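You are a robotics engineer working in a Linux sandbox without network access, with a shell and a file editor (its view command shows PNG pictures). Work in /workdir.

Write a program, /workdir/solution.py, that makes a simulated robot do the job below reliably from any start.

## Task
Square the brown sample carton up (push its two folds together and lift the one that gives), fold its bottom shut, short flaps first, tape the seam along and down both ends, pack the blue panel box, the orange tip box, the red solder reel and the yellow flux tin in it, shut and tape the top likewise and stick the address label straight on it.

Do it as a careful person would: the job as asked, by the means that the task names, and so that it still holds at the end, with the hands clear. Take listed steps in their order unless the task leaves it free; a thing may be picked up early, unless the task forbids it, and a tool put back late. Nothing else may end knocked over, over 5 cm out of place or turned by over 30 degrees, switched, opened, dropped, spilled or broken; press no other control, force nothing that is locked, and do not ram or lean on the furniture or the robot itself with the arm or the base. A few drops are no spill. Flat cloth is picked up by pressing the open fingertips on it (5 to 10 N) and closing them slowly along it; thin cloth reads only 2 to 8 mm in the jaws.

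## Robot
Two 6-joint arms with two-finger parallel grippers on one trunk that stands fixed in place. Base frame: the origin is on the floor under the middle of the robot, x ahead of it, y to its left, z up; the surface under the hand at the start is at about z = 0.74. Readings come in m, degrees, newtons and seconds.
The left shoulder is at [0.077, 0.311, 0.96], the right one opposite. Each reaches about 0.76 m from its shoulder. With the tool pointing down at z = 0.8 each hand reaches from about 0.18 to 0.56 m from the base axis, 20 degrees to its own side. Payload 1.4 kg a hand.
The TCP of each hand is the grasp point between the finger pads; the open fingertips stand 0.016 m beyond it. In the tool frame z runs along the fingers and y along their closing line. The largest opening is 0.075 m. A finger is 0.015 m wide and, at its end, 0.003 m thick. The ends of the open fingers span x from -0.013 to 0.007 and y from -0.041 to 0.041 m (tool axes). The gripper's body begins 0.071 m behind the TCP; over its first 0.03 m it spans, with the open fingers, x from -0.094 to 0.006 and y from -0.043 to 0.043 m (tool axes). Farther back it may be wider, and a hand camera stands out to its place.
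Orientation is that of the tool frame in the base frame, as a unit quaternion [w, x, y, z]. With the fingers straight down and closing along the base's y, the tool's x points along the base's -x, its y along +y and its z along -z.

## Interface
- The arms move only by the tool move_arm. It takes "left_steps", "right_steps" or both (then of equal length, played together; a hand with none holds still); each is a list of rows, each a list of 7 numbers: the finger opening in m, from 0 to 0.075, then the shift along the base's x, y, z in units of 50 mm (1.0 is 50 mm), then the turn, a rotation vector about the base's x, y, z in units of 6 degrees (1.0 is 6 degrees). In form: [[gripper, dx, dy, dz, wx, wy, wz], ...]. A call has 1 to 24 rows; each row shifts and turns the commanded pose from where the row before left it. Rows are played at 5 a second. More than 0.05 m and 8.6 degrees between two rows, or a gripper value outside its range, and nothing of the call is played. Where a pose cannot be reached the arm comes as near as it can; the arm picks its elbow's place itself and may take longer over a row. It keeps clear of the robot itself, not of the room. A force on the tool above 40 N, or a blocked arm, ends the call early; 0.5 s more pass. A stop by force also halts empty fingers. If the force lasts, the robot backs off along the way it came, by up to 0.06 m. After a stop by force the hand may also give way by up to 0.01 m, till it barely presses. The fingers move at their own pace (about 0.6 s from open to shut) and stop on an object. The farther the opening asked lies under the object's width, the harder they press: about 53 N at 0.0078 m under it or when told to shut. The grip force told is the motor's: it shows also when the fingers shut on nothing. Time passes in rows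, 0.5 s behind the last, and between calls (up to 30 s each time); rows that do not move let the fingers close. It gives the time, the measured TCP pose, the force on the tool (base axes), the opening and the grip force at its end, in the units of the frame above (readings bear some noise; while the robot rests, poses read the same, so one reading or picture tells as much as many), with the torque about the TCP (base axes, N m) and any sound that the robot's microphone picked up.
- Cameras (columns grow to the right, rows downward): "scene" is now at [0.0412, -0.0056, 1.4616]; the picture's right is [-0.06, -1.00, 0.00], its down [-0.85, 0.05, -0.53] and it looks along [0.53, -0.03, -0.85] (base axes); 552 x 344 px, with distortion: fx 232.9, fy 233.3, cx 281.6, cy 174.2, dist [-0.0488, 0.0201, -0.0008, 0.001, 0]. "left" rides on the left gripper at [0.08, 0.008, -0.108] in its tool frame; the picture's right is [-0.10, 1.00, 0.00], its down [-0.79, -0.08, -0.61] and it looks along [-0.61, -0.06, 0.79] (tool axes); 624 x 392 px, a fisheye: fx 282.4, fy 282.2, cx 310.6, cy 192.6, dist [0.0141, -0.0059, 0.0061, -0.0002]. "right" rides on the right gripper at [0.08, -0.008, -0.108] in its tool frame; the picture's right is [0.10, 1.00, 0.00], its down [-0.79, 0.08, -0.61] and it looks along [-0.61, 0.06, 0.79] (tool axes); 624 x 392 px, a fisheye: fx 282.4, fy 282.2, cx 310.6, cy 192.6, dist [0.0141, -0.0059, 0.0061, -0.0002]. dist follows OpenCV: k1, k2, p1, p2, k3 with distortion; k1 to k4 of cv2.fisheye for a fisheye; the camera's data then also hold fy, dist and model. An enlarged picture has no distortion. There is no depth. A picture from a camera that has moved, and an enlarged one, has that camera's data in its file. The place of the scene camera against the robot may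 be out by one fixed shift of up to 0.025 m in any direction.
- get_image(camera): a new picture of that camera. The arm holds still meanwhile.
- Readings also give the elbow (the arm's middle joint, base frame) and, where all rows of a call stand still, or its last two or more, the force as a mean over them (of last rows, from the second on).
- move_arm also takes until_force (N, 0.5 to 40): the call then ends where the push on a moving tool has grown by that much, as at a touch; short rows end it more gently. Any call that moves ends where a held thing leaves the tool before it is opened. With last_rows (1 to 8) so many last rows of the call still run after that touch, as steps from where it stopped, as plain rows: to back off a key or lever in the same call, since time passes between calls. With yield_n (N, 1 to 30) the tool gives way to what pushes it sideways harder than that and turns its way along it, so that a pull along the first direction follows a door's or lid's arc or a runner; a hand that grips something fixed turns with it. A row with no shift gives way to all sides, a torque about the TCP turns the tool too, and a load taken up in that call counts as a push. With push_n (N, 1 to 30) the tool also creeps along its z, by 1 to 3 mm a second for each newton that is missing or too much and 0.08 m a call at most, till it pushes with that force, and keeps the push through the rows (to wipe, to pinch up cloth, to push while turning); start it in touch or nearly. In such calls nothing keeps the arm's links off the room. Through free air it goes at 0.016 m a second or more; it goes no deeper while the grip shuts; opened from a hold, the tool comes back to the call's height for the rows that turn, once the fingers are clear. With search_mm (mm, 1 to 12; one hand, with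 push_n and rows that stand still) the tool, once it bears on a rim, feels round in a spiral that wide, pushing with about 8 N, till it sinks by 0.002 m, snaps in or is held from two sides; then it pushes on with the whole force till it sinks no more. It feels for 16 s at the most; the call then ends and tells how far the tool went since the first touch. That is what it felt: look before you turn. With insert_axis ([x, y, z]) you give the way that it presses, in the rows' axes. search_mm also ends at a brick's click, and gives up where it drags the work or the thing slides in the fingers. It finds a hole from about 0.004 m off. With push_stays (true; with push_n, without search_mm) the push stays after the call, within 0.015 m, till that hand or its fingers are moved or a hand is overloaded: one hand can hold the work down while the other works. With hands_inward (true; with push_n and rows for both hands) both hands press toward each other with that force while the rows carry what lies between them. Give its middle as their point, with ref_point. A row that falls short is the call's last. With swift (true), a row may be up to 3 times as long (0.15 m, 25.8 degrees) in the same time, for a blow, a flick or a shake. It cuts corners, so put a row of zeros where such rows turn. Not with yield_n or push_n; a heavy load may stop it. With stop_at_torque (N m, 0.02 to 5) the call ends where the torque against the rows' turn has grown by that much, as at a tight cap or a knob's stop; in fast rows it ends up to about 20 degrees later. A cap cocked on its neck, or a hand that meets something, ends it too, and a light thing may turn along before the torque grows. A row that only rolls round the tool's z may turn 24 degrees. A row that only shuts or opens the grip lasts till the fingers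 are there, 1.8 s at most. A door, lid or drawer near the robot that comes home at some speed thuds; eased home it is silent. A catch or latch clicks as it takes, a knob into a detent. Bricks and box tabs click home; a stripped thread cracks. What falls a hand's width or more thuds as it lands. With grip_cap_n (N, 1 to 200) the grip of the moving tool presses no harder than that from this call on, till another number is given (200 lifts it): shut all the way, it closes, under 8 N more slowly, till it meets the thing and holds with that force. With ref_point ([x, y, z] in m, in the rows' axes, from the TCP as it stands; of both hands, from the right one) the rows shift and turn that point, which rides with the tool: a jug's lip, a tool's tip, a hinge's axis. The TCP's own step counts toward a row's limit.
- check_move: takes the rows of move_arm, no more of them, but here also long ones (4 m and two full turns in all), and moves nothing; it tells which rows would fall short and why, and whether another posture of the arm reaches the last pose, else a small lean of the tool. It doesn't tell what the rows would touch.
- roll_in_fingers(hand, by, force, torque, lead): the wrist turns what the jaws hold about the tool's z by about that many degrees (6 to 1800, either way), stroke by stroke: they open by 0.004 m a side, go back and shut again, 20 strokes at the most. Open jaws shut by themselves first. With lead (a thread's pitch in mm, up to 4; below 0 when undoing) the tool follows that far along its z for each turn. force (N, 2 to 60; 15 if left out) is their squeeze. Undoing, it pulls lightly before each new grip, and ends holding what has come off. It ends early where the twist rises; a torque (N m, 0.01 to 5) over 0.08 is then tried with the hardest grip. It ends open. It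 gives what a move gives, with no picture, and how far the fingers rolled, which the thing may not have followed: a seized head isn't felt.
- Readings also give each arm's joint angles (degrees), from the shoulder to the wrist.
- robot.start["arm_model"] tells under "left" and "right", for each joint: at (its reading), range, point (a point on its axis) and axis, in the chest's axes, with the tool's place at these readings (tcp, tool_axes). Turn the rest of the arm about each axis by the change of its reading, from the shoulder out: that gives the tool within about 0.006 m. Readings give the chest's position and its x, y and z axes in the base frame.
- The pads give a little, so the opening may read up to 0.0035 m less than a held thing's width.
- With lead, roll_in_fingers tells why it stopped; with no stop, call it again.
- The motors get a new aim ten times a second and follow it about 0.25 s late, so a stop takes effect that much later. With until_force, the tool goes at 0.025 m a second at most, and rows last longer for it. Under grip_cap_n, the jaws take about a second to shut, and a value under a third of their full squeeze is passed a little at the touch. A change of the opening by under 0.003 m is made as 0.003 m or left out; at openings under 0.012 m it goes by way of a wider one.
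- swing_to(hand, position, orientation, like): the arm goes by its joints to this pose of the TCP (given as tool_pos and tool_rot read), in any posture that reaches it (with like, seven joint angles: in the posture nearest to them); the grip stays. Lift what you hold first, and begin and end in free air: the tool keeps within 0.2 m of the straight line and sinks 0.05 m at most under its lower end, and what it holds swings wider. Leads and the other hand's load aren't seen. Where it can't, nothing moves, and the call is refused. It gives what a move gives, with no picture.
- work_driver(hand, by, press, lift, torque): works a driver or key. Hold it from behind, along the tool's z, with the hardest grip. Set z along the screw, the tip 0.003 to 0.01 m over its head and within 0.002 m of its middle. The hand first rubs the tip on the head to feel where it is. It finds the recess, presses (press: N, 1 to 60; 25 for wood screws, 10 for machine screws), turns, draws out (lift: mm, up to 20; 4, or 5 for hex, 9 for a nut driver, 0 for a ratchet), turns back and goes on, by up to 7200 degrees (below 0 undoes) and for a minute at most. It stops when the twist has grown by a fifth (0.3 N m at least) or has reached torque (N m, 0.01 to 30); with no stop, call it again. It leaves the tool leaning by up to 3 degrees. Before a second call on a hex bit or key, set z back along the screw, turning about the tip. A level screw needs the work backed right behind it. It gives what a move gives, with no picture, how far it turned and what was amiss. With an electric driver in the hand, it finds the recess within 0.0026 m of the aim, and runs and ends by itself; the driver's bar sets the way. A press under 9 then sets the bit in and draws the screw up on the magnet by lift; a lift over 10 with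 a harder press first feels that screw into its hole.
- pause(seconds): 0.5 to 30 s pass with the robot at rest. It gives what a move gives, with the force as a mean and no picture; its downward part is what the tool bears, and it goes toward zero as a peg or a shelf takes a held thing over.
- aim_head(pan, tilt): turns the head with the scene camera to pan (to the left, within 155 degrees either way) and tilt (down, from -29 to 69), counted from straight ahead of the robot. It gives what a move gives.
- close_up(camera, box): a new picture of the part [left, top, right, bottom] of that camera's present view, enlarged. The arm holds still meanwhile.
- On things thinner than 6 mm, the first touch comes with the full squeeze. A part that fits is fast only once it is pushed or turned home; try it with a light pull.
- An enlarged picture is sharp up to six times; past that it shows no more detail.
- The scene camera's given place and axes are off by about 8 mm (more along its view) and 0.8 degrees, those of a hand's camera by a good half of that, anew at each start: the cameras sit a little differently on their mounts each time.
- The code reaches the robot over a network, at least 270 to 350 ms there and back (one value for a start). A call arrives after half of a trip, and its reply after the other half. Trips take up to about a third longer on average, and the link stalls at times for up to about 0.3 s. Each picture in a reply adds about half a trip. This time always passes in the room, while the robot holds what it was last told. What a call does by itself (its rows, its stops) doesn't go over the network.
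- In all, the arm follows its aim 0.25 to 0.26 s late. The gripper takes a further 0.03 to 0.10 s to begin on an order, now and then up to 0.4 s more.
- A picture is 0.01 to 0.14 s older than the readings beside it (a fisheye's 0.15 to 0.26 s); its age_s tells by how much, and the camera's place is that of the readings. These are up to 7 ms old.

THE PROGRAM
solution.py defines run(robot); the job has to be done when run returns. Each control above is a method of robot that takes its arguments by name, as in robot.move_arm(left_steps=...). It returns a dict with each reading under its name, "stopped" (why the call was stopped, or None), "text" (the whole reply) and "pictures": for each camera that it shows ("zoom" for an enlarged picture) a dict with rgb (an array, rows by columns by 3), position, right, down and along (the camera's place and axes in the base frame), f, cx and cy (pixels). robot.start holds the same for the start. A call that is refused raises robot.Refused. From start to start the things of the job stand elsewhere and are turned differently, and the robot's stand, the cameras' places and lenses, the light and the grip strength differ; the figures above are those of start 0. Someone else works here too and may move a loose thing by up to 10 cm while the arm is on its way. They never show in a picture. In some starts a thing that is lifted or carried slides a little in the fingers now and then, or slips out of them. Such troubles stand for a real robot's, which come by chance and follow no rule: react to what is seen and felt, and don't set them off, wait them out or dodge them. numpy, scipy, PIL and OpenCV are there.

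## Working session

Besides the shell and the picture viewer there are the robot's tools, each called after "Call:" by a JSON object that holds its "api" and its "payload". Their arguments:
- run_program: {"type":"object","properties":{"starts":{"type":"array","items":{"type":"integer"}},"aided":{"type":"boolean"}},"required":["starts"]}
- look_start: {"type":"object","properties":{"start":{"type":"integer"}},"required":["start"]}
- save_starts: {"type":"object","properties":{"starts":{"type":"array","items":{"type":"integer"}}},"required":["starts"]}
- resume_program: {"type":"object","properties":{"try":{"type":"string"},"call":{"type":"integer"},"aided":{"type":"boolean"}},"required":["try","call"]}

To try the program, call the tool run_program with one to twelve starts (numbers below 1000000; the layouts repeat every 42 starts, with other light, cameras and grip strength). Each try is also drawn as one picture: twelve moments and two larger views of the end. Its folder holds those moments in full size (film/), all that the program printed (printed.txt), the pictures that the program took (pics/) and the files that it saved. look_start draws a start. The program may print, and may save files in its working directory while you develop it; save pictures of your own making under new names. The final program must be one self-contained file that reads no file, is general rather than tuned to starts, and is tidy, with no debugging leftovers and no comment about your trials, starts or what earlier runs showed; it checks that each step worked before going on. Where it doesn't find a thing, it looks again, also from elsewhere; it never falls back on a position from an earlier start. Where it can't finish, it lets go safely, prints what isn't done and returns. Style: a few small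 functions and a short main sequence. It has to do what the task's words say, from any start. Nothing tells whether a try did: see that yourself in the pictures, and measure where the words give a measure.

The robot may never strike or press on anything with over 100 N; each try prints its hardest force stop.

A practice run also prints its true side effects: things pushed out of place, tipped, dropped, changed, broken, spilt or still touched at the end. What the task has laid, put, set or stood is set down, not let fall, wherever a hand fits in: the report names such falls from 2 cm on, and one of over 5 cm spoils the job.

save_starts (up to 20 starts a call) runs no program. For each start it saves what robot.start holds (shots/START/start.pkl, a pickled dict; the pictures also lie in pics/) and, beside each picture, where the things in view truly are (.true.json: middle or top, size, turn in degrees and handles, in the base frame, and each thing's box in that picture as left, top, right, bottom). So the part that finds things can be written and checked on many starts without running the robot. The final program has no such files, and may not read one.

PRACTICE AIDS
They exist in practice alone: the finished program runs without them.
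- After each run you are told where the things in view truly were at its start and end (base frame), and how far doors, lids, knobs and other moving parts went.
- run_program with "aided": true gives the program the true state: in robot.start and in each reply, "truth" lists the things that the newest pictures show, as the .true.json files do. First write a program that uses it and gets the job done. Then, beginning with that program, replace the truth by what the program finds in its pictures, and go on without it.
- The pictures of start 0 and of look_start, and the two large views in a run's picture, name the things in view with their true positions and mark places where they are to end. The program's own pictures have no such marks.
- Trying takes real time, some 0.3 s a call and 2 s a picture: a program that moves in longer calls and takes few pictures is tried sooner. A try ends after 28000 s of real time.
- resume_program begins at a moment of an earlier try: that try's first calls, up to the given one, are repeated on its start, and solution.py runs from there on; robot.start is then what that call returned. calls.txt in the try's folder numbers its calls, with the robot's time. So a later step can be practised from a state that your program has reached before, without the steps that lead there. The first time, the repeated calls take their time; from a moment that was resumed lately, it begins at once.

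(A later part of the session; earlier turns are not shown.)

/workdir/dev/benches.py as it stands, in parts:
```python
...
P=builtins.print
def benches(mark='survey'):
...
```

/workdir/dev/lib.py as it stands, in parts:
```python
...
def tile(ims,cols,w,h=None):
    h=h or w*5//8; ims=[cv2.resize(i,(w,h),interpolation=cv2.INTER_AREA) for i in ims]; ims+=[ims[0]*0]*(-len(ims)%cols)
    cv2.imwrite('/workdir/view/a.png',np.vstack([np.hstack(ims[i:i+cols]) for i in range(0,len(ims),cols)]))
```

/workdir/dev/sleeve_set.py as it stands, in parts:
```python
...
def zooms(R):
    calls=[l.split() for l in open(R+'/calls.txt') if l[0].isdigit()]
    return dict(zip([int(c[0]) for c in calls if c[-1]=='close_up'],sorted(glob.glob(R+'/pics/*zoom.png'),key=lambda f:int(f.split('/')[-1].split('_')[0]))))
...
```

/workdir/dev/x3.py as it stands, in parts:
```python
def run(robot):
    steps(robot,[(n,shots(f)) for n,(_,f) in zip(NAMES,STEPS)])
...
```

```bash
cd /workdir; cat src/l_label.py; python3 - <<'E'
exec(open('/workdir/dev/benches.py').read())
import subprocess
f=[]
for R,a,b,n in (('140_start2',699,714,3),('140_start19',170,190,3),('140_start42',1081,1123,6)):
    Zs=zooms('/workdir/runs/'+R); ks=[k for k in sorted(Zs) if a<=k<=b]; P(R,ks)
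    ks=[ks[int(i)] for i in np.linspace(0,len(ks)-1,n)]; f+=[Zs[k] for k in ks]
subprocess.run(['python3','dev/tile.py','view/t.png','3','480',*f])
E
```

```text
# ---------------------------------------------------------------- the address label

LABEL_BALLS = beads((.025, 0, 0), (.07, 0, 0), .03, 3)
RAILS = np.vstack([beads((-.01, y, -.085), (-.07, y, -.085), .02, 3) for y in (-.056, .056)])   # of the open fingers
LABEL_END, LABEL_BEND = -.083, .035             # its free end on the feeder, and how far from there it bends


def label_hold(side, swing):
    """Fingers on both faces of the label's free end, swung to one side; the label runs along x from their tips."""
    axes = spin(2, swing) @ frame(X, side * Y)
    return Hold(-axes @ TIP, axes)


def pinching(hold, label, slope, x, z, grip=0.):
    """The lower fingertip at this place over the label's middle line, with the free end bent up by the slope."""
    return {'left': hold.aim(label.at(x, 0, z), label.axes @ spin(1, slope), -grip / 2 * Z, grip)}


def scooping(bench, feeder):
    """The left hand's stages that scoop the label's free end up and peel it off, their score, and the hold."""
    def way(hand, slope, side, swing):
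        deep = .075 * cos(slope) - .003 - .007 * abs(sin(swing))
        start = -.014 + deep * cos(slope) / sin(slope)
        bend = LABEL_BEND - .018 * cos(slope)
        return [pinching(label_hold(side, swing), feeder.shifted(0, LABEL_END, 90), slope, x, Feeder.size[2] + z, grip)[hand]
                for x, z, grip in ((start - .01, .05, .075), (-.016, .006, .075), (start, -deep, .075),
                                   (start + .018, -.5 * deep, .055), (bend - .006, .002, .03), (bend - .003, .012, .012),
                                   (bend, .018 * sin(slope), 0), (bend, .04, 0), (bend + .02, .12, 0))]

    obstacles = bench.obstacles(FEEDER) + [TRUNK[0]._replace(middle=TRUNK[0].middle + .1 * Y)]     # not round the trunk's end
    style, score = easiest('left', way, obstacles, (55, 62, 69), (-1, 1), (0, -14, 14, -28, 28), load=RAILS)
    return [{'left': aim} for aim in way('left', *style)], score, label_hold(*style[1:])


def veered(feeder, angle):
    """Where the feeder gets to as a push on the front of one side turns it by this angle."""
    return feeder.shifted(.1 * sin(angle), .1 * (1 - cos(angle)), angle)


def push_feeder(bench, goal):
    """Pushes on the front of one side, which turns the feeder as it goes, and takes that place toward the goal."""
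    def plan(spot):
        def way(hand, lean, turn):
            inward = sense * spot.axes[:, 0]
            aim = touching(spot.at(*place), leaning(spin(2, turn) @ inward, 0, inward, lean), inward)
            shift = goal.at(*place) - aim.point
            return [aim.moved(.06 * Z - .02 * inward), aim.moved(-.014 * inward), aim.pressing(4 * inward),
                    aim.moved(shift / max(1, norm(shift) / .075))]
        return either(way, bench.obstacles(FEEDER), (20, 10, 0), (0, 20, -20, 45, -45), hands=['left'])[0]

    arms, start = bench.arms, bench.spots[FEEDER]
    sense = np.sign((goal.at() - start.at()) @ start.axes[:, 0])
    place = vec(-.06 * sense, -.035, .04)
    near, touch, end = (stage['left'] for stage in bench.approach(FEEDER, plan))
    arms.follow({'left': near}, within=.003)
    arms.shove('left', touch, end.point - touch.point)
    arms.withdraw('left')
    bench.spots[FEEDER] = start.toward(goal, norm(end.point - touch.point) / norm(goal.at(*place) - touch.point))
    bench.park()
    bench.find(FEEDER)


def peel_label(bench):
    """Feels for the feeder's top with the upper finger, then pinches the label's free end and peels it off."""
    arms = bench.arms
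    near, down, *rest = (stage['left'] for stage in bench.approach(FEEDER, lambda spot: scooping(bench, spot)[0]))
    arms.follow({'left': near}, {'left': down}, within=.002)
    error = arms.feel('left', down.moved(-.003 * Z).pressing(-4 * Z))
    arms.follow({'left': down.moved(error)}, within=.002, tries=4)
    for aim in rest:
        arms.glide({'left': aim.moved(error)}, step=.005)


def label_place(spot):
    return spot.shifted(0, -.037)


def label_edge(bench, spot, height):
    """The middle of the far edge of the label that reaches out from this spot, in the last enlarged view; or None."""
    view = bench.detail
    x, y, _ = ((np.vstack([spot.at(), *view.blobs('white', TABLE + height)]) - spot.at()) @ spot.axes).T
    near = (abs(x - .045) < .06) & (abs(y) < .052)
    if near.sum() > 500:
        far = np.percentile(x[near], 99)
        edge = spot.shifted(far, np.mean(np.percentile(y[near & (x > far - .012)], (2, 98))))
        return edge.shifted(turn=view.edge_turn('white', edge.at(z=height), .027 * spot.axes[:, 1], spot.axes[:, 0]) or 0)


def label_in_hand(bench, hold):
    """Shows the label over its place to the scene camera. Returns the hold as it is seen to be, or None."""
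    def plan(spot):
        return [pinching(hold, Spot(.38, spot.y + .24, -20), 45, 0, .24), pinching(hold, label_place(spot), 20, -.025, height)]

    height = bench.kinds[CARTON].rim + .09
    stage, = bench.approach(CARTON, plan)
    bench.go(stage)
    bench.arms.follow(stage, within=.002)
    shown = label_place(bench.spots[CARTON]).shifted(-.025)
    bench.close(shown.at(.03, 0, height), .1)
    if edge := label_edge(bench, shown, height - .022):         # it droops
        turn = spin(2, .6 * (shown.yaw - edge.yaw))             # part of the skew that is seen is only a tilt
        aside = (edge.at() - shown.at() - .065 * turn.T @ shown.axes[:, 0]) @ shown.axes[:, 1]
        return Hold(turn @ (hold.tcp - aside * Y), turn @ hold.axes)


def veer_needed(bench):
    """How far the feeder has to be turned for the hand to get at the label; it may stand too near the trunk."""
    return max((0, 20, -20, 30, -30, 40, -40, 50, -50, 60, -60),
               key=lambda angle: min(scooping(bench, veered(bench.spots[FEEDER], angle))[1], .45) - abs(angle) / 200)


def take_label(bench):
    """Takes the label off its feeder, and returns the hold on it."""
    for _ in range(4):
        if angle := veer_needed(bench):
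            push_feeder(bench, veered(bench.spots[FEEDER], np.clip(angle, -30, 30)))
    for _ in range(4):
        hold = scooping(bench, bench.spots[FEEDER])[2]
        with suppress(Trouble):
            peel_label(bench)
        bench.arms.load['left'] = hold.load(LABEL_BALLS)
        if hold := label_in_hand(bench, hold):
            bench.kinds[FEEDER] = Feeder(loaded=False)
            return hold
        del bench.arms.load['left']
        bench.find(FEEDER)
    raise Trouble('the label does not come off its feeder')


def laying(bench, hold):
    """The stages that lay the held label on a long flap. Its far end touches first, and flatly, so as not to slew."""
    return [pinching(hold, label_place(bench.spots[CARTON]), slope, x, bench.kinds[CARTON].rim + z)
            for slope, x, z in ((20, -.012, .075), (20, -.012, .055), (20, -.012, .04), (22, -.013, .028), (45, -.016, .02))]


def pressing_label(bench, x):
    """The right fingertips come down on the label at this place along it."""
    label = label_place(bench.spots[CARTON])
    aim = Aim(label.at(x, 0, bench.kinds[CARTON].rim + .004), leaning(label.axes[:, 0], 30), .036, TIP + .006 * X)
    return [{'right': aim.moved(.014 * Z)}, {'right': aim.pressing(-6 * Z)}]


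def label_skew(bench):
    """How far the label on the carton is turned against the seam."""
    spot = bench.find(CARTON)
    if edge := label_edge(bench, label_place(spot).shifted(-.03), bench.kinds[CARTON].rim + .001):
        return edge.yaw - spot.yaw
    raise Trouble('the label is not on the carton')


def stick_label(bench):
    """The right hand holds the label down while the left one lets go of it, and then presses it on all along."""
    arms = bench.arms
    home = bench.find(FEEDER)
    bench.furniture.append(veered(home, veer_needed(bench)).block(*Feeder.size))    # the carton is to keep off there
    bring(bench, -45, within=.035)
    bench.furniture.pop()
    bench.park()
    hold = take_label(bench)
    arms.follow(*laying(bench, hold), within=.003, step=.006)
    del arms.load['left']
    ahead, stages = bench.spots[CARTON].axes[:, 0], pressing_label(bench, .036)
    bench.go({'right': stages[0]['right'].moved(.03 * Z + .02 * ahead)})
    arms.follow(*stages)
    arms.grip('left', .016)
    arms.glide({'left': arms.aim['left'].moved(.02 * Z - .05 * ahead)}, step=.005)
    arms.withdraw('left', back=.08)
    for x in (.015, -.005, -.025, -.04):
        arms.glide({'right': arms.aim['right'].pressing(NONE).moved(.014 * Z)})
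        arms.follow(*pressing_label(bench, x), tries=2)
    arms.withdraw('right', back=.06)
    bench.park()
    for _ in range(4):
        if abs((home.at() - bench.spots[FEEDER].at()) @ bench.spots[FEEDER].axes[:, 0]) > .015:
            push_feeder(bench, home)
    if abs(label_skew(bench)) > 6:
        raise Trouble('the label is stuck on askew')
140_start2 [699, 710, 714]
140_start19 [186, 187, 190]
140_start42 [1081, 1086, 1123]
```

View /workdir/view/t.png

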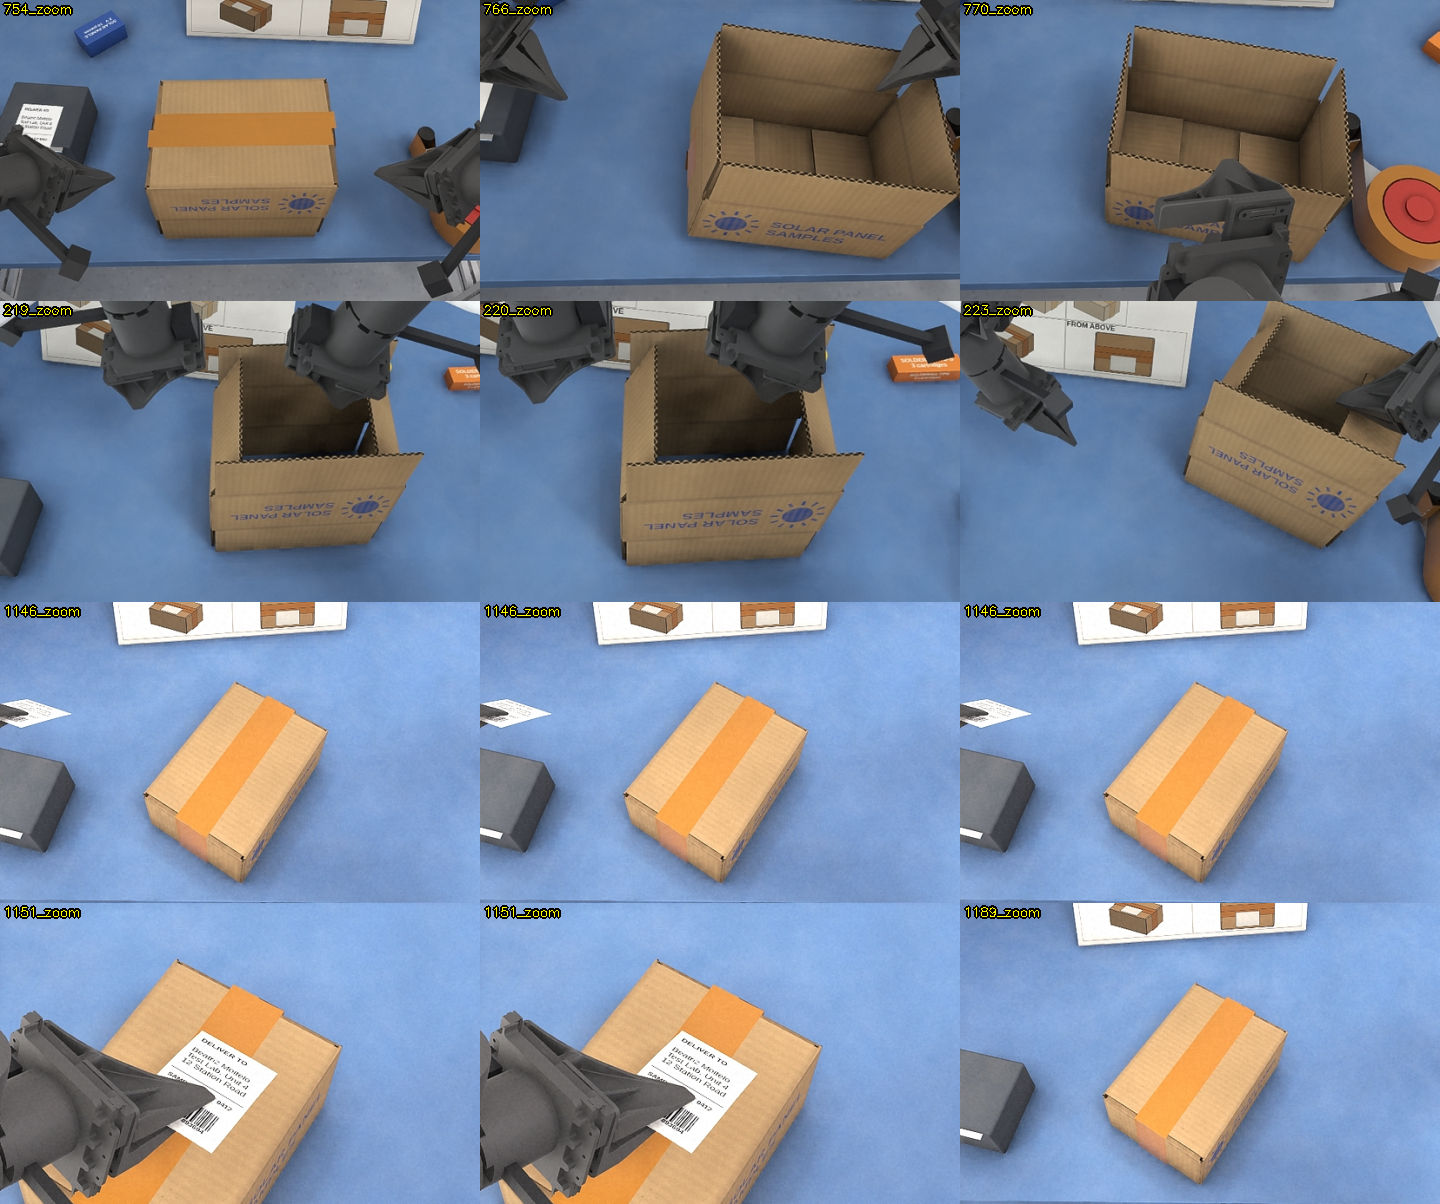

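```bash
cd /workdir; wc -l src/*.py; cat src/e_bench.py src/g_carry.py
```

```text
   284 src/a_geom.py
   219 src/b_arms.py
   172 src/c_see.py
   186 src/d_things.py
   208 src/e_bench.py
   173 src/f_square.py
   176 src/g_carry.py
   107 src/h_flaps.py
   175 src/i_gun.py
   132 src/j_tape.py
   160 src/k_pack.py
   179 src/l_label.py
    52 src/m_main.py
  2223 total


PARKED = {hand: Aim(vec(.25, .4 * s, .99), leaning(heading(-160 * s))) for hand, s in SIDE.items()}


class Bench:
    """What is known of the table and the things on it."""

    def __init__(self, arms):
        self.arms = arms
        self.fix = np.zeros(6)
        self.kinds = {GUN: Gun(), CARTON: Flat(), FEEDER: Feeder(), **ITEMS}
        self.spots = {}
        self.gun_home = self.gun_rest = None            # where it belongs, and where it waits between the strips
        self.drawings = []                              # the brown patches on the board
        self.furniture = [Box(vec(.5, 0, .72), vec(.5, 1, .1)), Box(vec(.85, 0, .9), vec(.25, .35, .15)),
                          Box(vec(.5, .75, 1), vec(1, .2, 1))]
        self.park()
        arms.call('aim_head', pan=0, tilt=55)
        self.tables = {camera: table_colour(self.picture('get_image', camera=camera)) for camera in ('scene', *SIDE)}
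        self.wide()

    def picture(self, name, **arguments):
        return next(iter(self.arms.call(name, **arguments)['pictures'].values()))

    def wide(self):
        self.whole = View(self.picture('get_image', camera='scene'), self.tables['scene'], self.fix)
        return self.whole

    def close(self, point, half):
        """An enlarged view that reaches `half` above and below the point."""
        size = self.whole.colour.shape[::-1]
        half = vec(1.4, 1) * half * self.whole.matrix[0, 0] / ((point - self.whole.origin) @ self.whole.axes[:, 2])
        middle = np.clip(self.whole.project(point), half, size - half)
        box = [int(edge) for edge in (*(middle - half), *(middle + half))]
        self.detail = View(self.picture('close_up', camera='scene', box=box), self.tables['scene'], self.fix)
        return self.detail

    def from_hand(self, hand):
        return View(self.picture('get_image', camera=hand), self.tables[hand])

    def things(self, *but):
        return [box for name, spot in self.spots.items() if name not in but for box in self.kinds[name].boxes(spot)]

    def obstacles(self, *but):
        return self.furniture + self.things(*but)

    def go(self, stage, *but):
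        """Takes the hands through free air to their aims; an idle hand that is in the way is parked first."""
        def apart(hand):
            return arms.apart(hand, joints(hand, stage[hand]), stage[hand].grip)

        arms, obstacles = self.arms, self.obstacles(*but)
        idle = set(SIDE) - set(arms.load)
        for hand in sorted(stage, key=apart, reverse=True):
            if OTHER[hand] in idle and (apart(hand) < .04 or arms.plan(hand, stage[hand], obstacles) is None):
                arms.travel(OTHER[hand], PARKED[OTHER[hand]], obstacles)
            arms.travel(hand, stage[hand], obstacles)
            idle.discard(hand)

    def park(self, *hands):
        self.go({hand: PARKED[hand] for hand in hands or set(SIDE) - set(self.arms.load)})

    def calibrate(self):
        """Corrects the scene camera's pose by where it sees the fingertips."""
        sightings = []
        for pair in (((.28, .12, .86), (.5, -.1, .86)), ((.5, .1, .86), (.28, -.12, .86)),
                     ((.38, .05, .86), (.44, -.28, .86)), ((.38, .07, .97), (.38, -.07, .97)),
                     ((.5, .2, .89), (.38, -.03, .86))):
            self.go({hand: Aim(vec(*point), leaning(-X, 15, -SIDE[hand] * Y, 35)) for hand, point in zip(SIDE, pair)})
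            view = self.close(np.mean(pair, 0), .18)
            for hand, s in SIDE.items():
                tcp, axes = self.arms.pose(hand)
                sightings.append((view, tcp + vec(.002, .007 * s, 0), axes))     # a leaning hand droops
        self.fix, agreeing = camera_fix(sightings)
        self.park()
        if agreeing < 6:
            raise Trouble('the scene camera does not see the fingertips')

    def survey(self):
        """Finds the table's edges, the board at its back with its drawings, the wall beside it, and all things."""
        view = self.wide()
        top = view.blobs('table', TABLE)[0]
        (self.near, self.right), (self.far, self.left) = np.percentile(top[:, :2], (.2, 99.8), axis=0)
        self.near += .005
        guesses = list(product(self.far - np.arange(.14, .3, .03), np.arange(-.3, .31, .05), (-15, 0, 15)))
        board = Spot(*view.fit(board_looks, guesses, np.diag([.002, .002, .5])))
        self.furniture = [Box(vec(self.near + .35, 0, TABLE - .1), vec(.36, 1, .1)),
                          leaning_board(board.shifted(-.012), .08, .222, .16), Box(vec(.5, self.left + .22, 1), vec(1, .2, 1))]
        patches = view.blobs('card tape orange', TABLE, [board.box((-.6, 0), (-1, 1), (0, 0)).corners()])
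        self.drawings = [1.2 * patch - .2 * patch.mean(0) for patch in patches]
        for name in self.kinds:
            self.find(name)

    def hiding(self, name):
        """The outlines of what else is known to stand about."""
        board = self.drawings if name in (CARTON, GUN) else [self.furniture[1].corners()]
        return board + [TRUNK[0].corners()] * (name != CARTON) + [
            solid for other, spot in self.spots.items() if other != name and self.kinds[other].size[2] > .01
            for _, solids in self.kinds[other].looks(spot) for solid in solids]

    def patches(self, name, view):
        """The places on the table where the view shows the thing's colour."""
        kind = self.kinds[name]
        middles = [np.median(patch, 0) for patch in view.blobs(kind.colour, TABLE + .7 * kind.size[2], self.hiding(name))]
        return [Spot(x, y, 0) for x, y, _ in middles if self.near < x < self.far - .08 and self.right < y < self.left][:4]

    def match(self, name, view, guesses):
        """The spot near one of the guesses where the view shows this thing, or None."""
        kind, hiding = self.kinds[name], [] if view.fisheye else self.hiding(name)
        guesses = guesses + [guess._replace(bend=bend) for guess in guesses for bend in kind.bends]
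        moves = [(.002, 0, 0, 0), (0, .002, 0, 0), *[(0, 0, .2 / kind.size[0], 0)] * bool(kind.period),
                 *[(0, 0, 0, 2), (*.005 * heading(guesses[0].yaw)[:2], 0, 2)] * bool(kind.bends)]

        def spot_of(values):
            return Spot(*values[:3], np.clip(values[3], min(kind.bends, default=0), max(kind.bends, default=0)))

        spot = spot_of(view.fit(lambda values: kind.looks(spot_of(values)), guesses, np.array(moves), hiding))
        shares = [[view.share(solids, colours, hiding) for colours in (own, 'table')]
                  for own, solids in kind.looks(spot) if kind.colour in own]
        if view.fisheye:                                # seen from low down, shiny things mirror the table
            return spot if all(own > .15 for own, _ in shares) else None
        return spot if all(own > .2 and own > 2 * table for own, table in shares) and self.misfit(name, spot) < .25 else None

    def misfit(self, name, spot):
        """How badly the last enlarged view agrees with the thing's standing at this spot."""
        return self.detail.misfit(self.kinds[name].looks(spot), self.hiding(name) + [self.furniture[1].corners()])

    def search(self, name, view):
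        """Where the thing is in this view, however it is turned, or None."""
        last = self.spots.get(name, Spot(0, 0, -90))
        alike = name == CARTON and name in self.spots and not isinstance(self.kinds[name], Standing)    # when turned far
        most = 30 if alike else self.kinds[name].period // 2
        offsets = (-.037, .09) if name == GUN else (0,)         # its patches are the hub and the handle
        guesses = [Spot(place.x, place.y, last.yaw + turn, last.bend).shifted(offset)
                   for place in self.patches(name, view) for turn in range(-most, most + 1, 15) for offset in offsets]
        return self.match(name, view, guesses) if guesses else None

    def close_on(self, name, spot):
        size = self.kinds[name].size
        return self.close(spot.at(z=size[2] / 2), .06 + .45 * max(size))

    def sightings(self, name):
        """Tries where the thing was, then all over the table, then again with the arms out of the way."""
        if name in self.spots:
            spot = self.match(name, self.close_on(name, self.spots[name]), [self.spots[name]])
            if spot and (misfit := self.misfit(name, spot)) > .08 and (other := self.search(name, self.detail)):
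                spot = other if self.misfit(name, other) < misfit - .05 else spot
            yield spot
            self.wide()
        for _ in range(2):
            for place in self.patches(name, self.whole):
                yield self.search(name, self.close_on(name, place))
            self.park()
            self.wide()

    def find(self, name):
        spot = next(filter(None, self.sightings(name)), None)
        if spot is None:
            raise Trouble('the %s is nowhere to be seen' % name)
        self.spots[name] = spot
        return spot

    def stayed(self, name, spot):
        """Whether the thing is still at the spot, as far as the hands let that be seen."""
        seen = self.find(name)
        if .012 < seen.apart(spot) < .4 * self.kinds[name].size[0] and self.misfit(name, spot) < self.misfit(name, seen) + .01:
            self.spots[name] = spot
        return self.spots[name].apart(spot) <= .012

    def approach(self, name, plan):
        """Goes to the first stage of plan(spot), afresh if the thing has moved by then. Returns the other stages."""
        for _ in range(4):
            spot = self.spots[name]
            stages = plan(spot)
            self.go(stages[0])
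            if self.stayed(name, spot):
                self.go({hand: aim for hand, aim in stages[0].items() if self.arms.aim[hand] is not aim})
                return stages[1:]
        raise Trouble('the %s does not stay in one place' % name)

    def holds(self, spot):
        """Whether the spot is well on the table."""
        return self.near + .06 < spot.x and self.right + .05 < spot.y < self.left - .06

    def room(self, points, *but):
        """How far the points are from the nearest thing."""
        balls = np.c_[points, np.zeros(len(points))]
        return min(box.gap(balls).min() for box in self.furniture[1:] + self.things(*but))


def drag(bench, name, top, shift, press):
    """A fingertip presses on the thing's own point `top`, and slides the thing along the table."""
    def plan(spot):
        def way(hand, lean, turn):
            out = outward(hand, spot.at())
            aim = touching(spot.at(*top), leaning(spin(2, turn) @ -out, 0, out, lean), -Z)
            return [aim.moved(.05 * Z), aim.moved(.012 * Z), aim.pressing(-press * Z),
                    aim.moved(shift).pressing(-press * Z, .6 * press * unit(shift)),
                    aim.moved(shift).pressing(-press / 3 * Z), aim.moved(shift + .05 * Z)]
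        return either(way, bench.obstacles(name), (15, 30, 42, 54, 66), (0, 45, -45))[0]

    near, *stages = bench.approach(name, plan)
    bench.arms.follow(near, within=.003)
    bench.arms.stroke(*stages)
    x, y, *rest = bench.spots[name]
    bench.spots[name] = Spot(x + shift[0], y + shift[1], *rest)
    bench.find(name)


# ---------------------------------------------------------------- moving the squared carton

LYING = Item('card tape', (LENGTH, .175, WIDTH), 180)   # on its side, with the bottom shut


def work_spot(bench, yaw):
    """A place that suits both arms, and where the carton has room to turn."""
    def score(spot):
        return min(bench.room(spot.at(z=.02)[None], CARTON), .19) - .25 * norm(spot.at() - vec(.39, -.02, TABLE))
    return max((Spot(x, y, yaw) for x in np.arange(max(.3, bench.near + .105), .52, .01)
                for y in np.arange(-.12, .12, .01)), key=score)


def pinched(bench, path, half, force, lever=0.):
    """Stages that carry the carton between two fingertips.

    path lists their middle, the way from left to right, and how far the hands are swung about it;
    each presses by `lever` beside the middle of its wall, which helps to turn the carton.
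    """
    def way(hand, lean, tilt, roll):
        def aim(middle, azimuth, swing=0., off=0.):
            inward, away = SIDE[hand] * heading(azimuth), heading(azimuth + 90)
            axes = rot(np.cross(away, Z), tilt + swing) @ leaning(heading(180 + SIDE[hand] * roll), 0, inward, lean)
            point = middle - (half + off) * inward - SIDE[hand] * lever * away
            return touching(point, axes, inward).pressing(force * inward * (off == 0))
        return [aim(*path[0], off=.04).moved(.03 * Z), aim(*path[0], off=.012), *(aim(*place) for place in path),
                aim(*path[-1], off=.012), aim(*path[-1], off=.04).moved(.03 * Z)]
    return together(way, bench.obstacles(CARTON), (30, 24), (0, 15, -15, 30, -30, 45, -45), (50, 42, 65))


def carry(bench, plan):
    arms = bench.arms
    near, *path, off, above = bench.approach(CARTON, lambda spot: plan(spot)[0])
    arms.follow(near)
    if arms.stroke(*path):
        arms.follow(path[-1], limit=5, tries=4)         # the soft arms trail behind a heavy carton
        arms.lead = {hand: np.zeros(6) for hand in SIDE}
        arms.stroke(off, above)


def tip_over(bench):
    """Lifts the carton by its end walls, swings its taped bottom away by a quarter turn, and sets it down."""
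    def plan(spot):
        start, end = spot.at(0, -.045, .113), goal.at(0, .025, .123)
        path = [(start + part * (end - start) + rise * (TABLE + .182 - start[2]) * Z,
                 spot.yaw + part * (goal.yaw - spot.yaw), swing)
                for part, rise, swing in ((0, 0, 30), (0, .5, 18), (.2, 1, 0), (.6, 1, -15), (1, .9, -30), (1, .4, -30), (1, 0, -30))]
        return pinched(bench, path, LENGTH / 2, 11)

    standing, goal = bench.kinds[CARTON], work_spot(bench, -90)
    for _ in range(3):
        bring(bench, -90, .03)
        carry(bench, plan)
        bench.kinds[CARTON], bench.spots[CARTON] = LYING, goal
        spot = bench.find(CARTON)
        if bench.detail.share([spot.box((-.1, .1), (.01, .075), (WIDTH, WIDTH)).corners()], 'card tape') < .95:
            return                                      # the printed wall is uppermost
        bench.kinds[CARTON], bench.spots[CARTON] = standing, spot._replace(bend=90)
    raise Trouble('the carton does not tip over')


def stand_up(bench, kind=Sleeve(), bend=90):
    """Scoops up the near upper flap, carries the carton by it, and tips it over its far lower edge at the work spot."""
    def plan(spot):
        def way(hand, first, skew, last, offset):
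            def aim(pitch, slope, width=0., part=0., lift=0.):
                bent = (slope - pitch) * (width == 0) + 4 * part * (width > 0)
                body = spot.toward(goal, part).axes @ spin(0, -pitch)
                foot = (1 - part) * spot.at(lean, (kind.rim + FLAP) / 2, lift) + part * goal.at(0, -WIDTH / 2, lift)
                axes = body @ spin(0, pitch - slope) @ spin(2, -SIDE[hand] * skew) @ frame(Y, -SIDE[hand] * X)
                edge = foot + body @ vec(-SIDE[hand] * offset, -kind.rim - FLAP * cos(bent), .155 + FLAP * sin(bent))
                return Aim(edge, axes, width, vec(0, -SIDE[hand] * width / 2 * (1 - part), -.022))

            start = aim(0, first, .062).opened(.075)
            scoop = [aim(part * first, first, width) for part, width in ((.2, .06), (.5, .04), (.75, .022), (.85, 0))]
            carried = [aim(slope - 4, slope, 0, part, .014) for part, slope in np.linspace((0, first), (1, last), 6)]
            return [start.moved(-.07 * start.axes[:, 2]), start, *scoop, aim(first - 19, first), *carried,
                    aim(last - 6, last, 0, 1), aim(last, last, .014, 1), aim(90, last, .035, 1)]
        lean = .153 * cos(spot.bend) * (bend == 90)
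        return either(way, bench.obstacles(CARTON), (20, 30, 40, 50), (20, 30, 10), (84, 78, 72), (0, .04))[0]

    arms, goal = bench.arms, work_spot(bench, -90)
    for _ in range(4):
        bench.park()
        if isinstance(bench.kinds[CARTON], Tube) and bench.spots[CARTON].bend < 72:
            square_up(bench)
            bench.park()
        stages = bench.approach(CARTON, plan)
        hand, = stages[0]
        arms.follow(stages[0])
        arms.glide(*stages[1:5], step=.008)
        arms.wait(.5)
        if arms.width(hand) > .001 and arms.glide(*stages[5:], step=.01):
            bench.kinds[CARTON], bench.spots[CARTON] = kind, goal._replace(bend=bend)
        arms.let_go(hand, .04)
        bench.find(CARTON)
        if bench.kinds[CARTON] is kind:
            return
    raise Trouble('the carton cannot be stood up')


def turn_over(bench):
    tip_over(bench)
    stand_up(bench, Standing(UPRIGHT, 'short'), 0)


def shear(bench, spot):
    """How far the sleeve's walls are from square, by the upper edges of its ends and the foot of its near wall."""
    view, short, across = bench.detail, heading(spot.yaw + spot.bend), heading(spot.yaw + spot.bend - 90)
    ends = [view.edge_turn('card tape', spot.at(s * .114, 0, .246), .07 * short, s * across)
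            for s in (1, -1) if s * (view.origin - spot.at()) @ across < .095]
    near = -np.sign(short[0])
    foot = view.edge_turn('card tape', spot.at() + near * WIDTH / 2 * short, .1 * spot.axes[:, 0], near * spot.axes[:, 1])
    return spot.bend - 90 + np.mean([turn for turn in ends if turn is not None] or [0]) - (foot or 0)


def true_up(bench):
    """Open jaws astride the two sharper corners press them together, under the camera, till the walls are square."""
    def plan(spot):
        def way(hand, flip, lean):
            wall = -SIDE[hand] * spot.axes[:, 0], -SIDE[hand] * sense * heading(spot.yaw + spot.bend)
            corner, out = spot.at(z=.22) + (LENGTH * wall[0] + WIDTH * wall[1]) / 2, unit(wall[0] + wall[1])
            aim = Aim(corner, leaning(flip * out, 0, outward(hand, corner), lean), .04)
            return [aim.moved(.012 * out + .06 * Z), aim.moved(.012 * out), aim.moved(-.035 * out)]
        return together(way, bench.obstacles(CARTON), (1, -1), (30, 20, 40))[0]

    arms = bench.arms
    for _ in range(4):
        off = shear(bench, bench.find(CARTON))
        if abs(off) < 2.3:
            return
        sense = -np.sign(off)
        stage, _ = bench.approach(CARTON, plan)
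        arms.follow(stage)
        inward, step, spot = unit(stage['right'].point - stage['left'].point), .012, bench.spots[CARTON]
        for _ in range(25):
            stage = {hand: aim.moved(SIDE[hand] * step * inward) for hand, aim in stage.items()}
            spot = arms.glide(stage, step=.005) and bench.match(CARTON, bench.close_on(CARTON, spot), [spot])
            if not spot or (off := -sense * shear(bench, spot)) < 1:
                break
            step = np.clip(.0007 * off, .0015, .006)
        arms.glide(*({hand: aim.moved(-SIDE[hand] * .02 * inward + rise * Z) for hand, aim in stage.items()} for rise in (0, .07)))
    raise Trouble('the carton does not stay square')


def bring(bench, yaw, within=.018):
    """Slides and turns the standing carton to the work spot, at this yaw."""
    kind = bench.kinds[CARTON]
    force, height = (6, kind.rim - .025) if isinstance(kind, Sleeve) else (8, kind.rim - .046)
    lever = .021 * (kind.rim == UPRIGHT)                # packed, it is hard to turn
    for _ in range(7):
        goal = work_spot(bench, yaw)
        if bench.spots[CARTON].apart(goal) < within:
            return

        def stroke(spot):
            sense = np.sign(goal.yaw - spot.yaw)
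            azimuth = wrap(spot.yaw + 88 + 8 * sense, 90) - 88 - 8 * sense
            turn = np.clip(goal.yaw - spot.yaw, -138 - azimuth, -36 - azimuth)
            return azimuth, goal._replace(yaw=spot.yaw + turn, bend=spot.bend)

        def plan(spot):
            azimuth, end = stroke(spot)
            places = [spot.toward(end, part) for part in np.linspace(0, 1, 7)]
            path = [(place.at(z=height + .004 * (place is not places[0])), azimuth + place.yaw - spot.yaw) for place in places]
            half = LENGTH / 2 if abs(sin(azimuth - spot.yaw)) < .5 else WIDTH / 2
            return pinched(bench, path, half, force, lever * np.clip((end.yaw - spot.yaw) / 30, -1, 1))

        carry(bench, plan)
        start = bench.spots[CARTON]
        end = bench.spots[CARTON] = stroke(start)[1]
        seen, halfway = bench.find(CARTON), (start.yaw + end.yaw) / 2
        bench.spots[CARTON] = seen._replace(yaw=halfway + wrap(seen.yaw - halfway, 180))
    raise Trouble('the carton does not come to its place')
```

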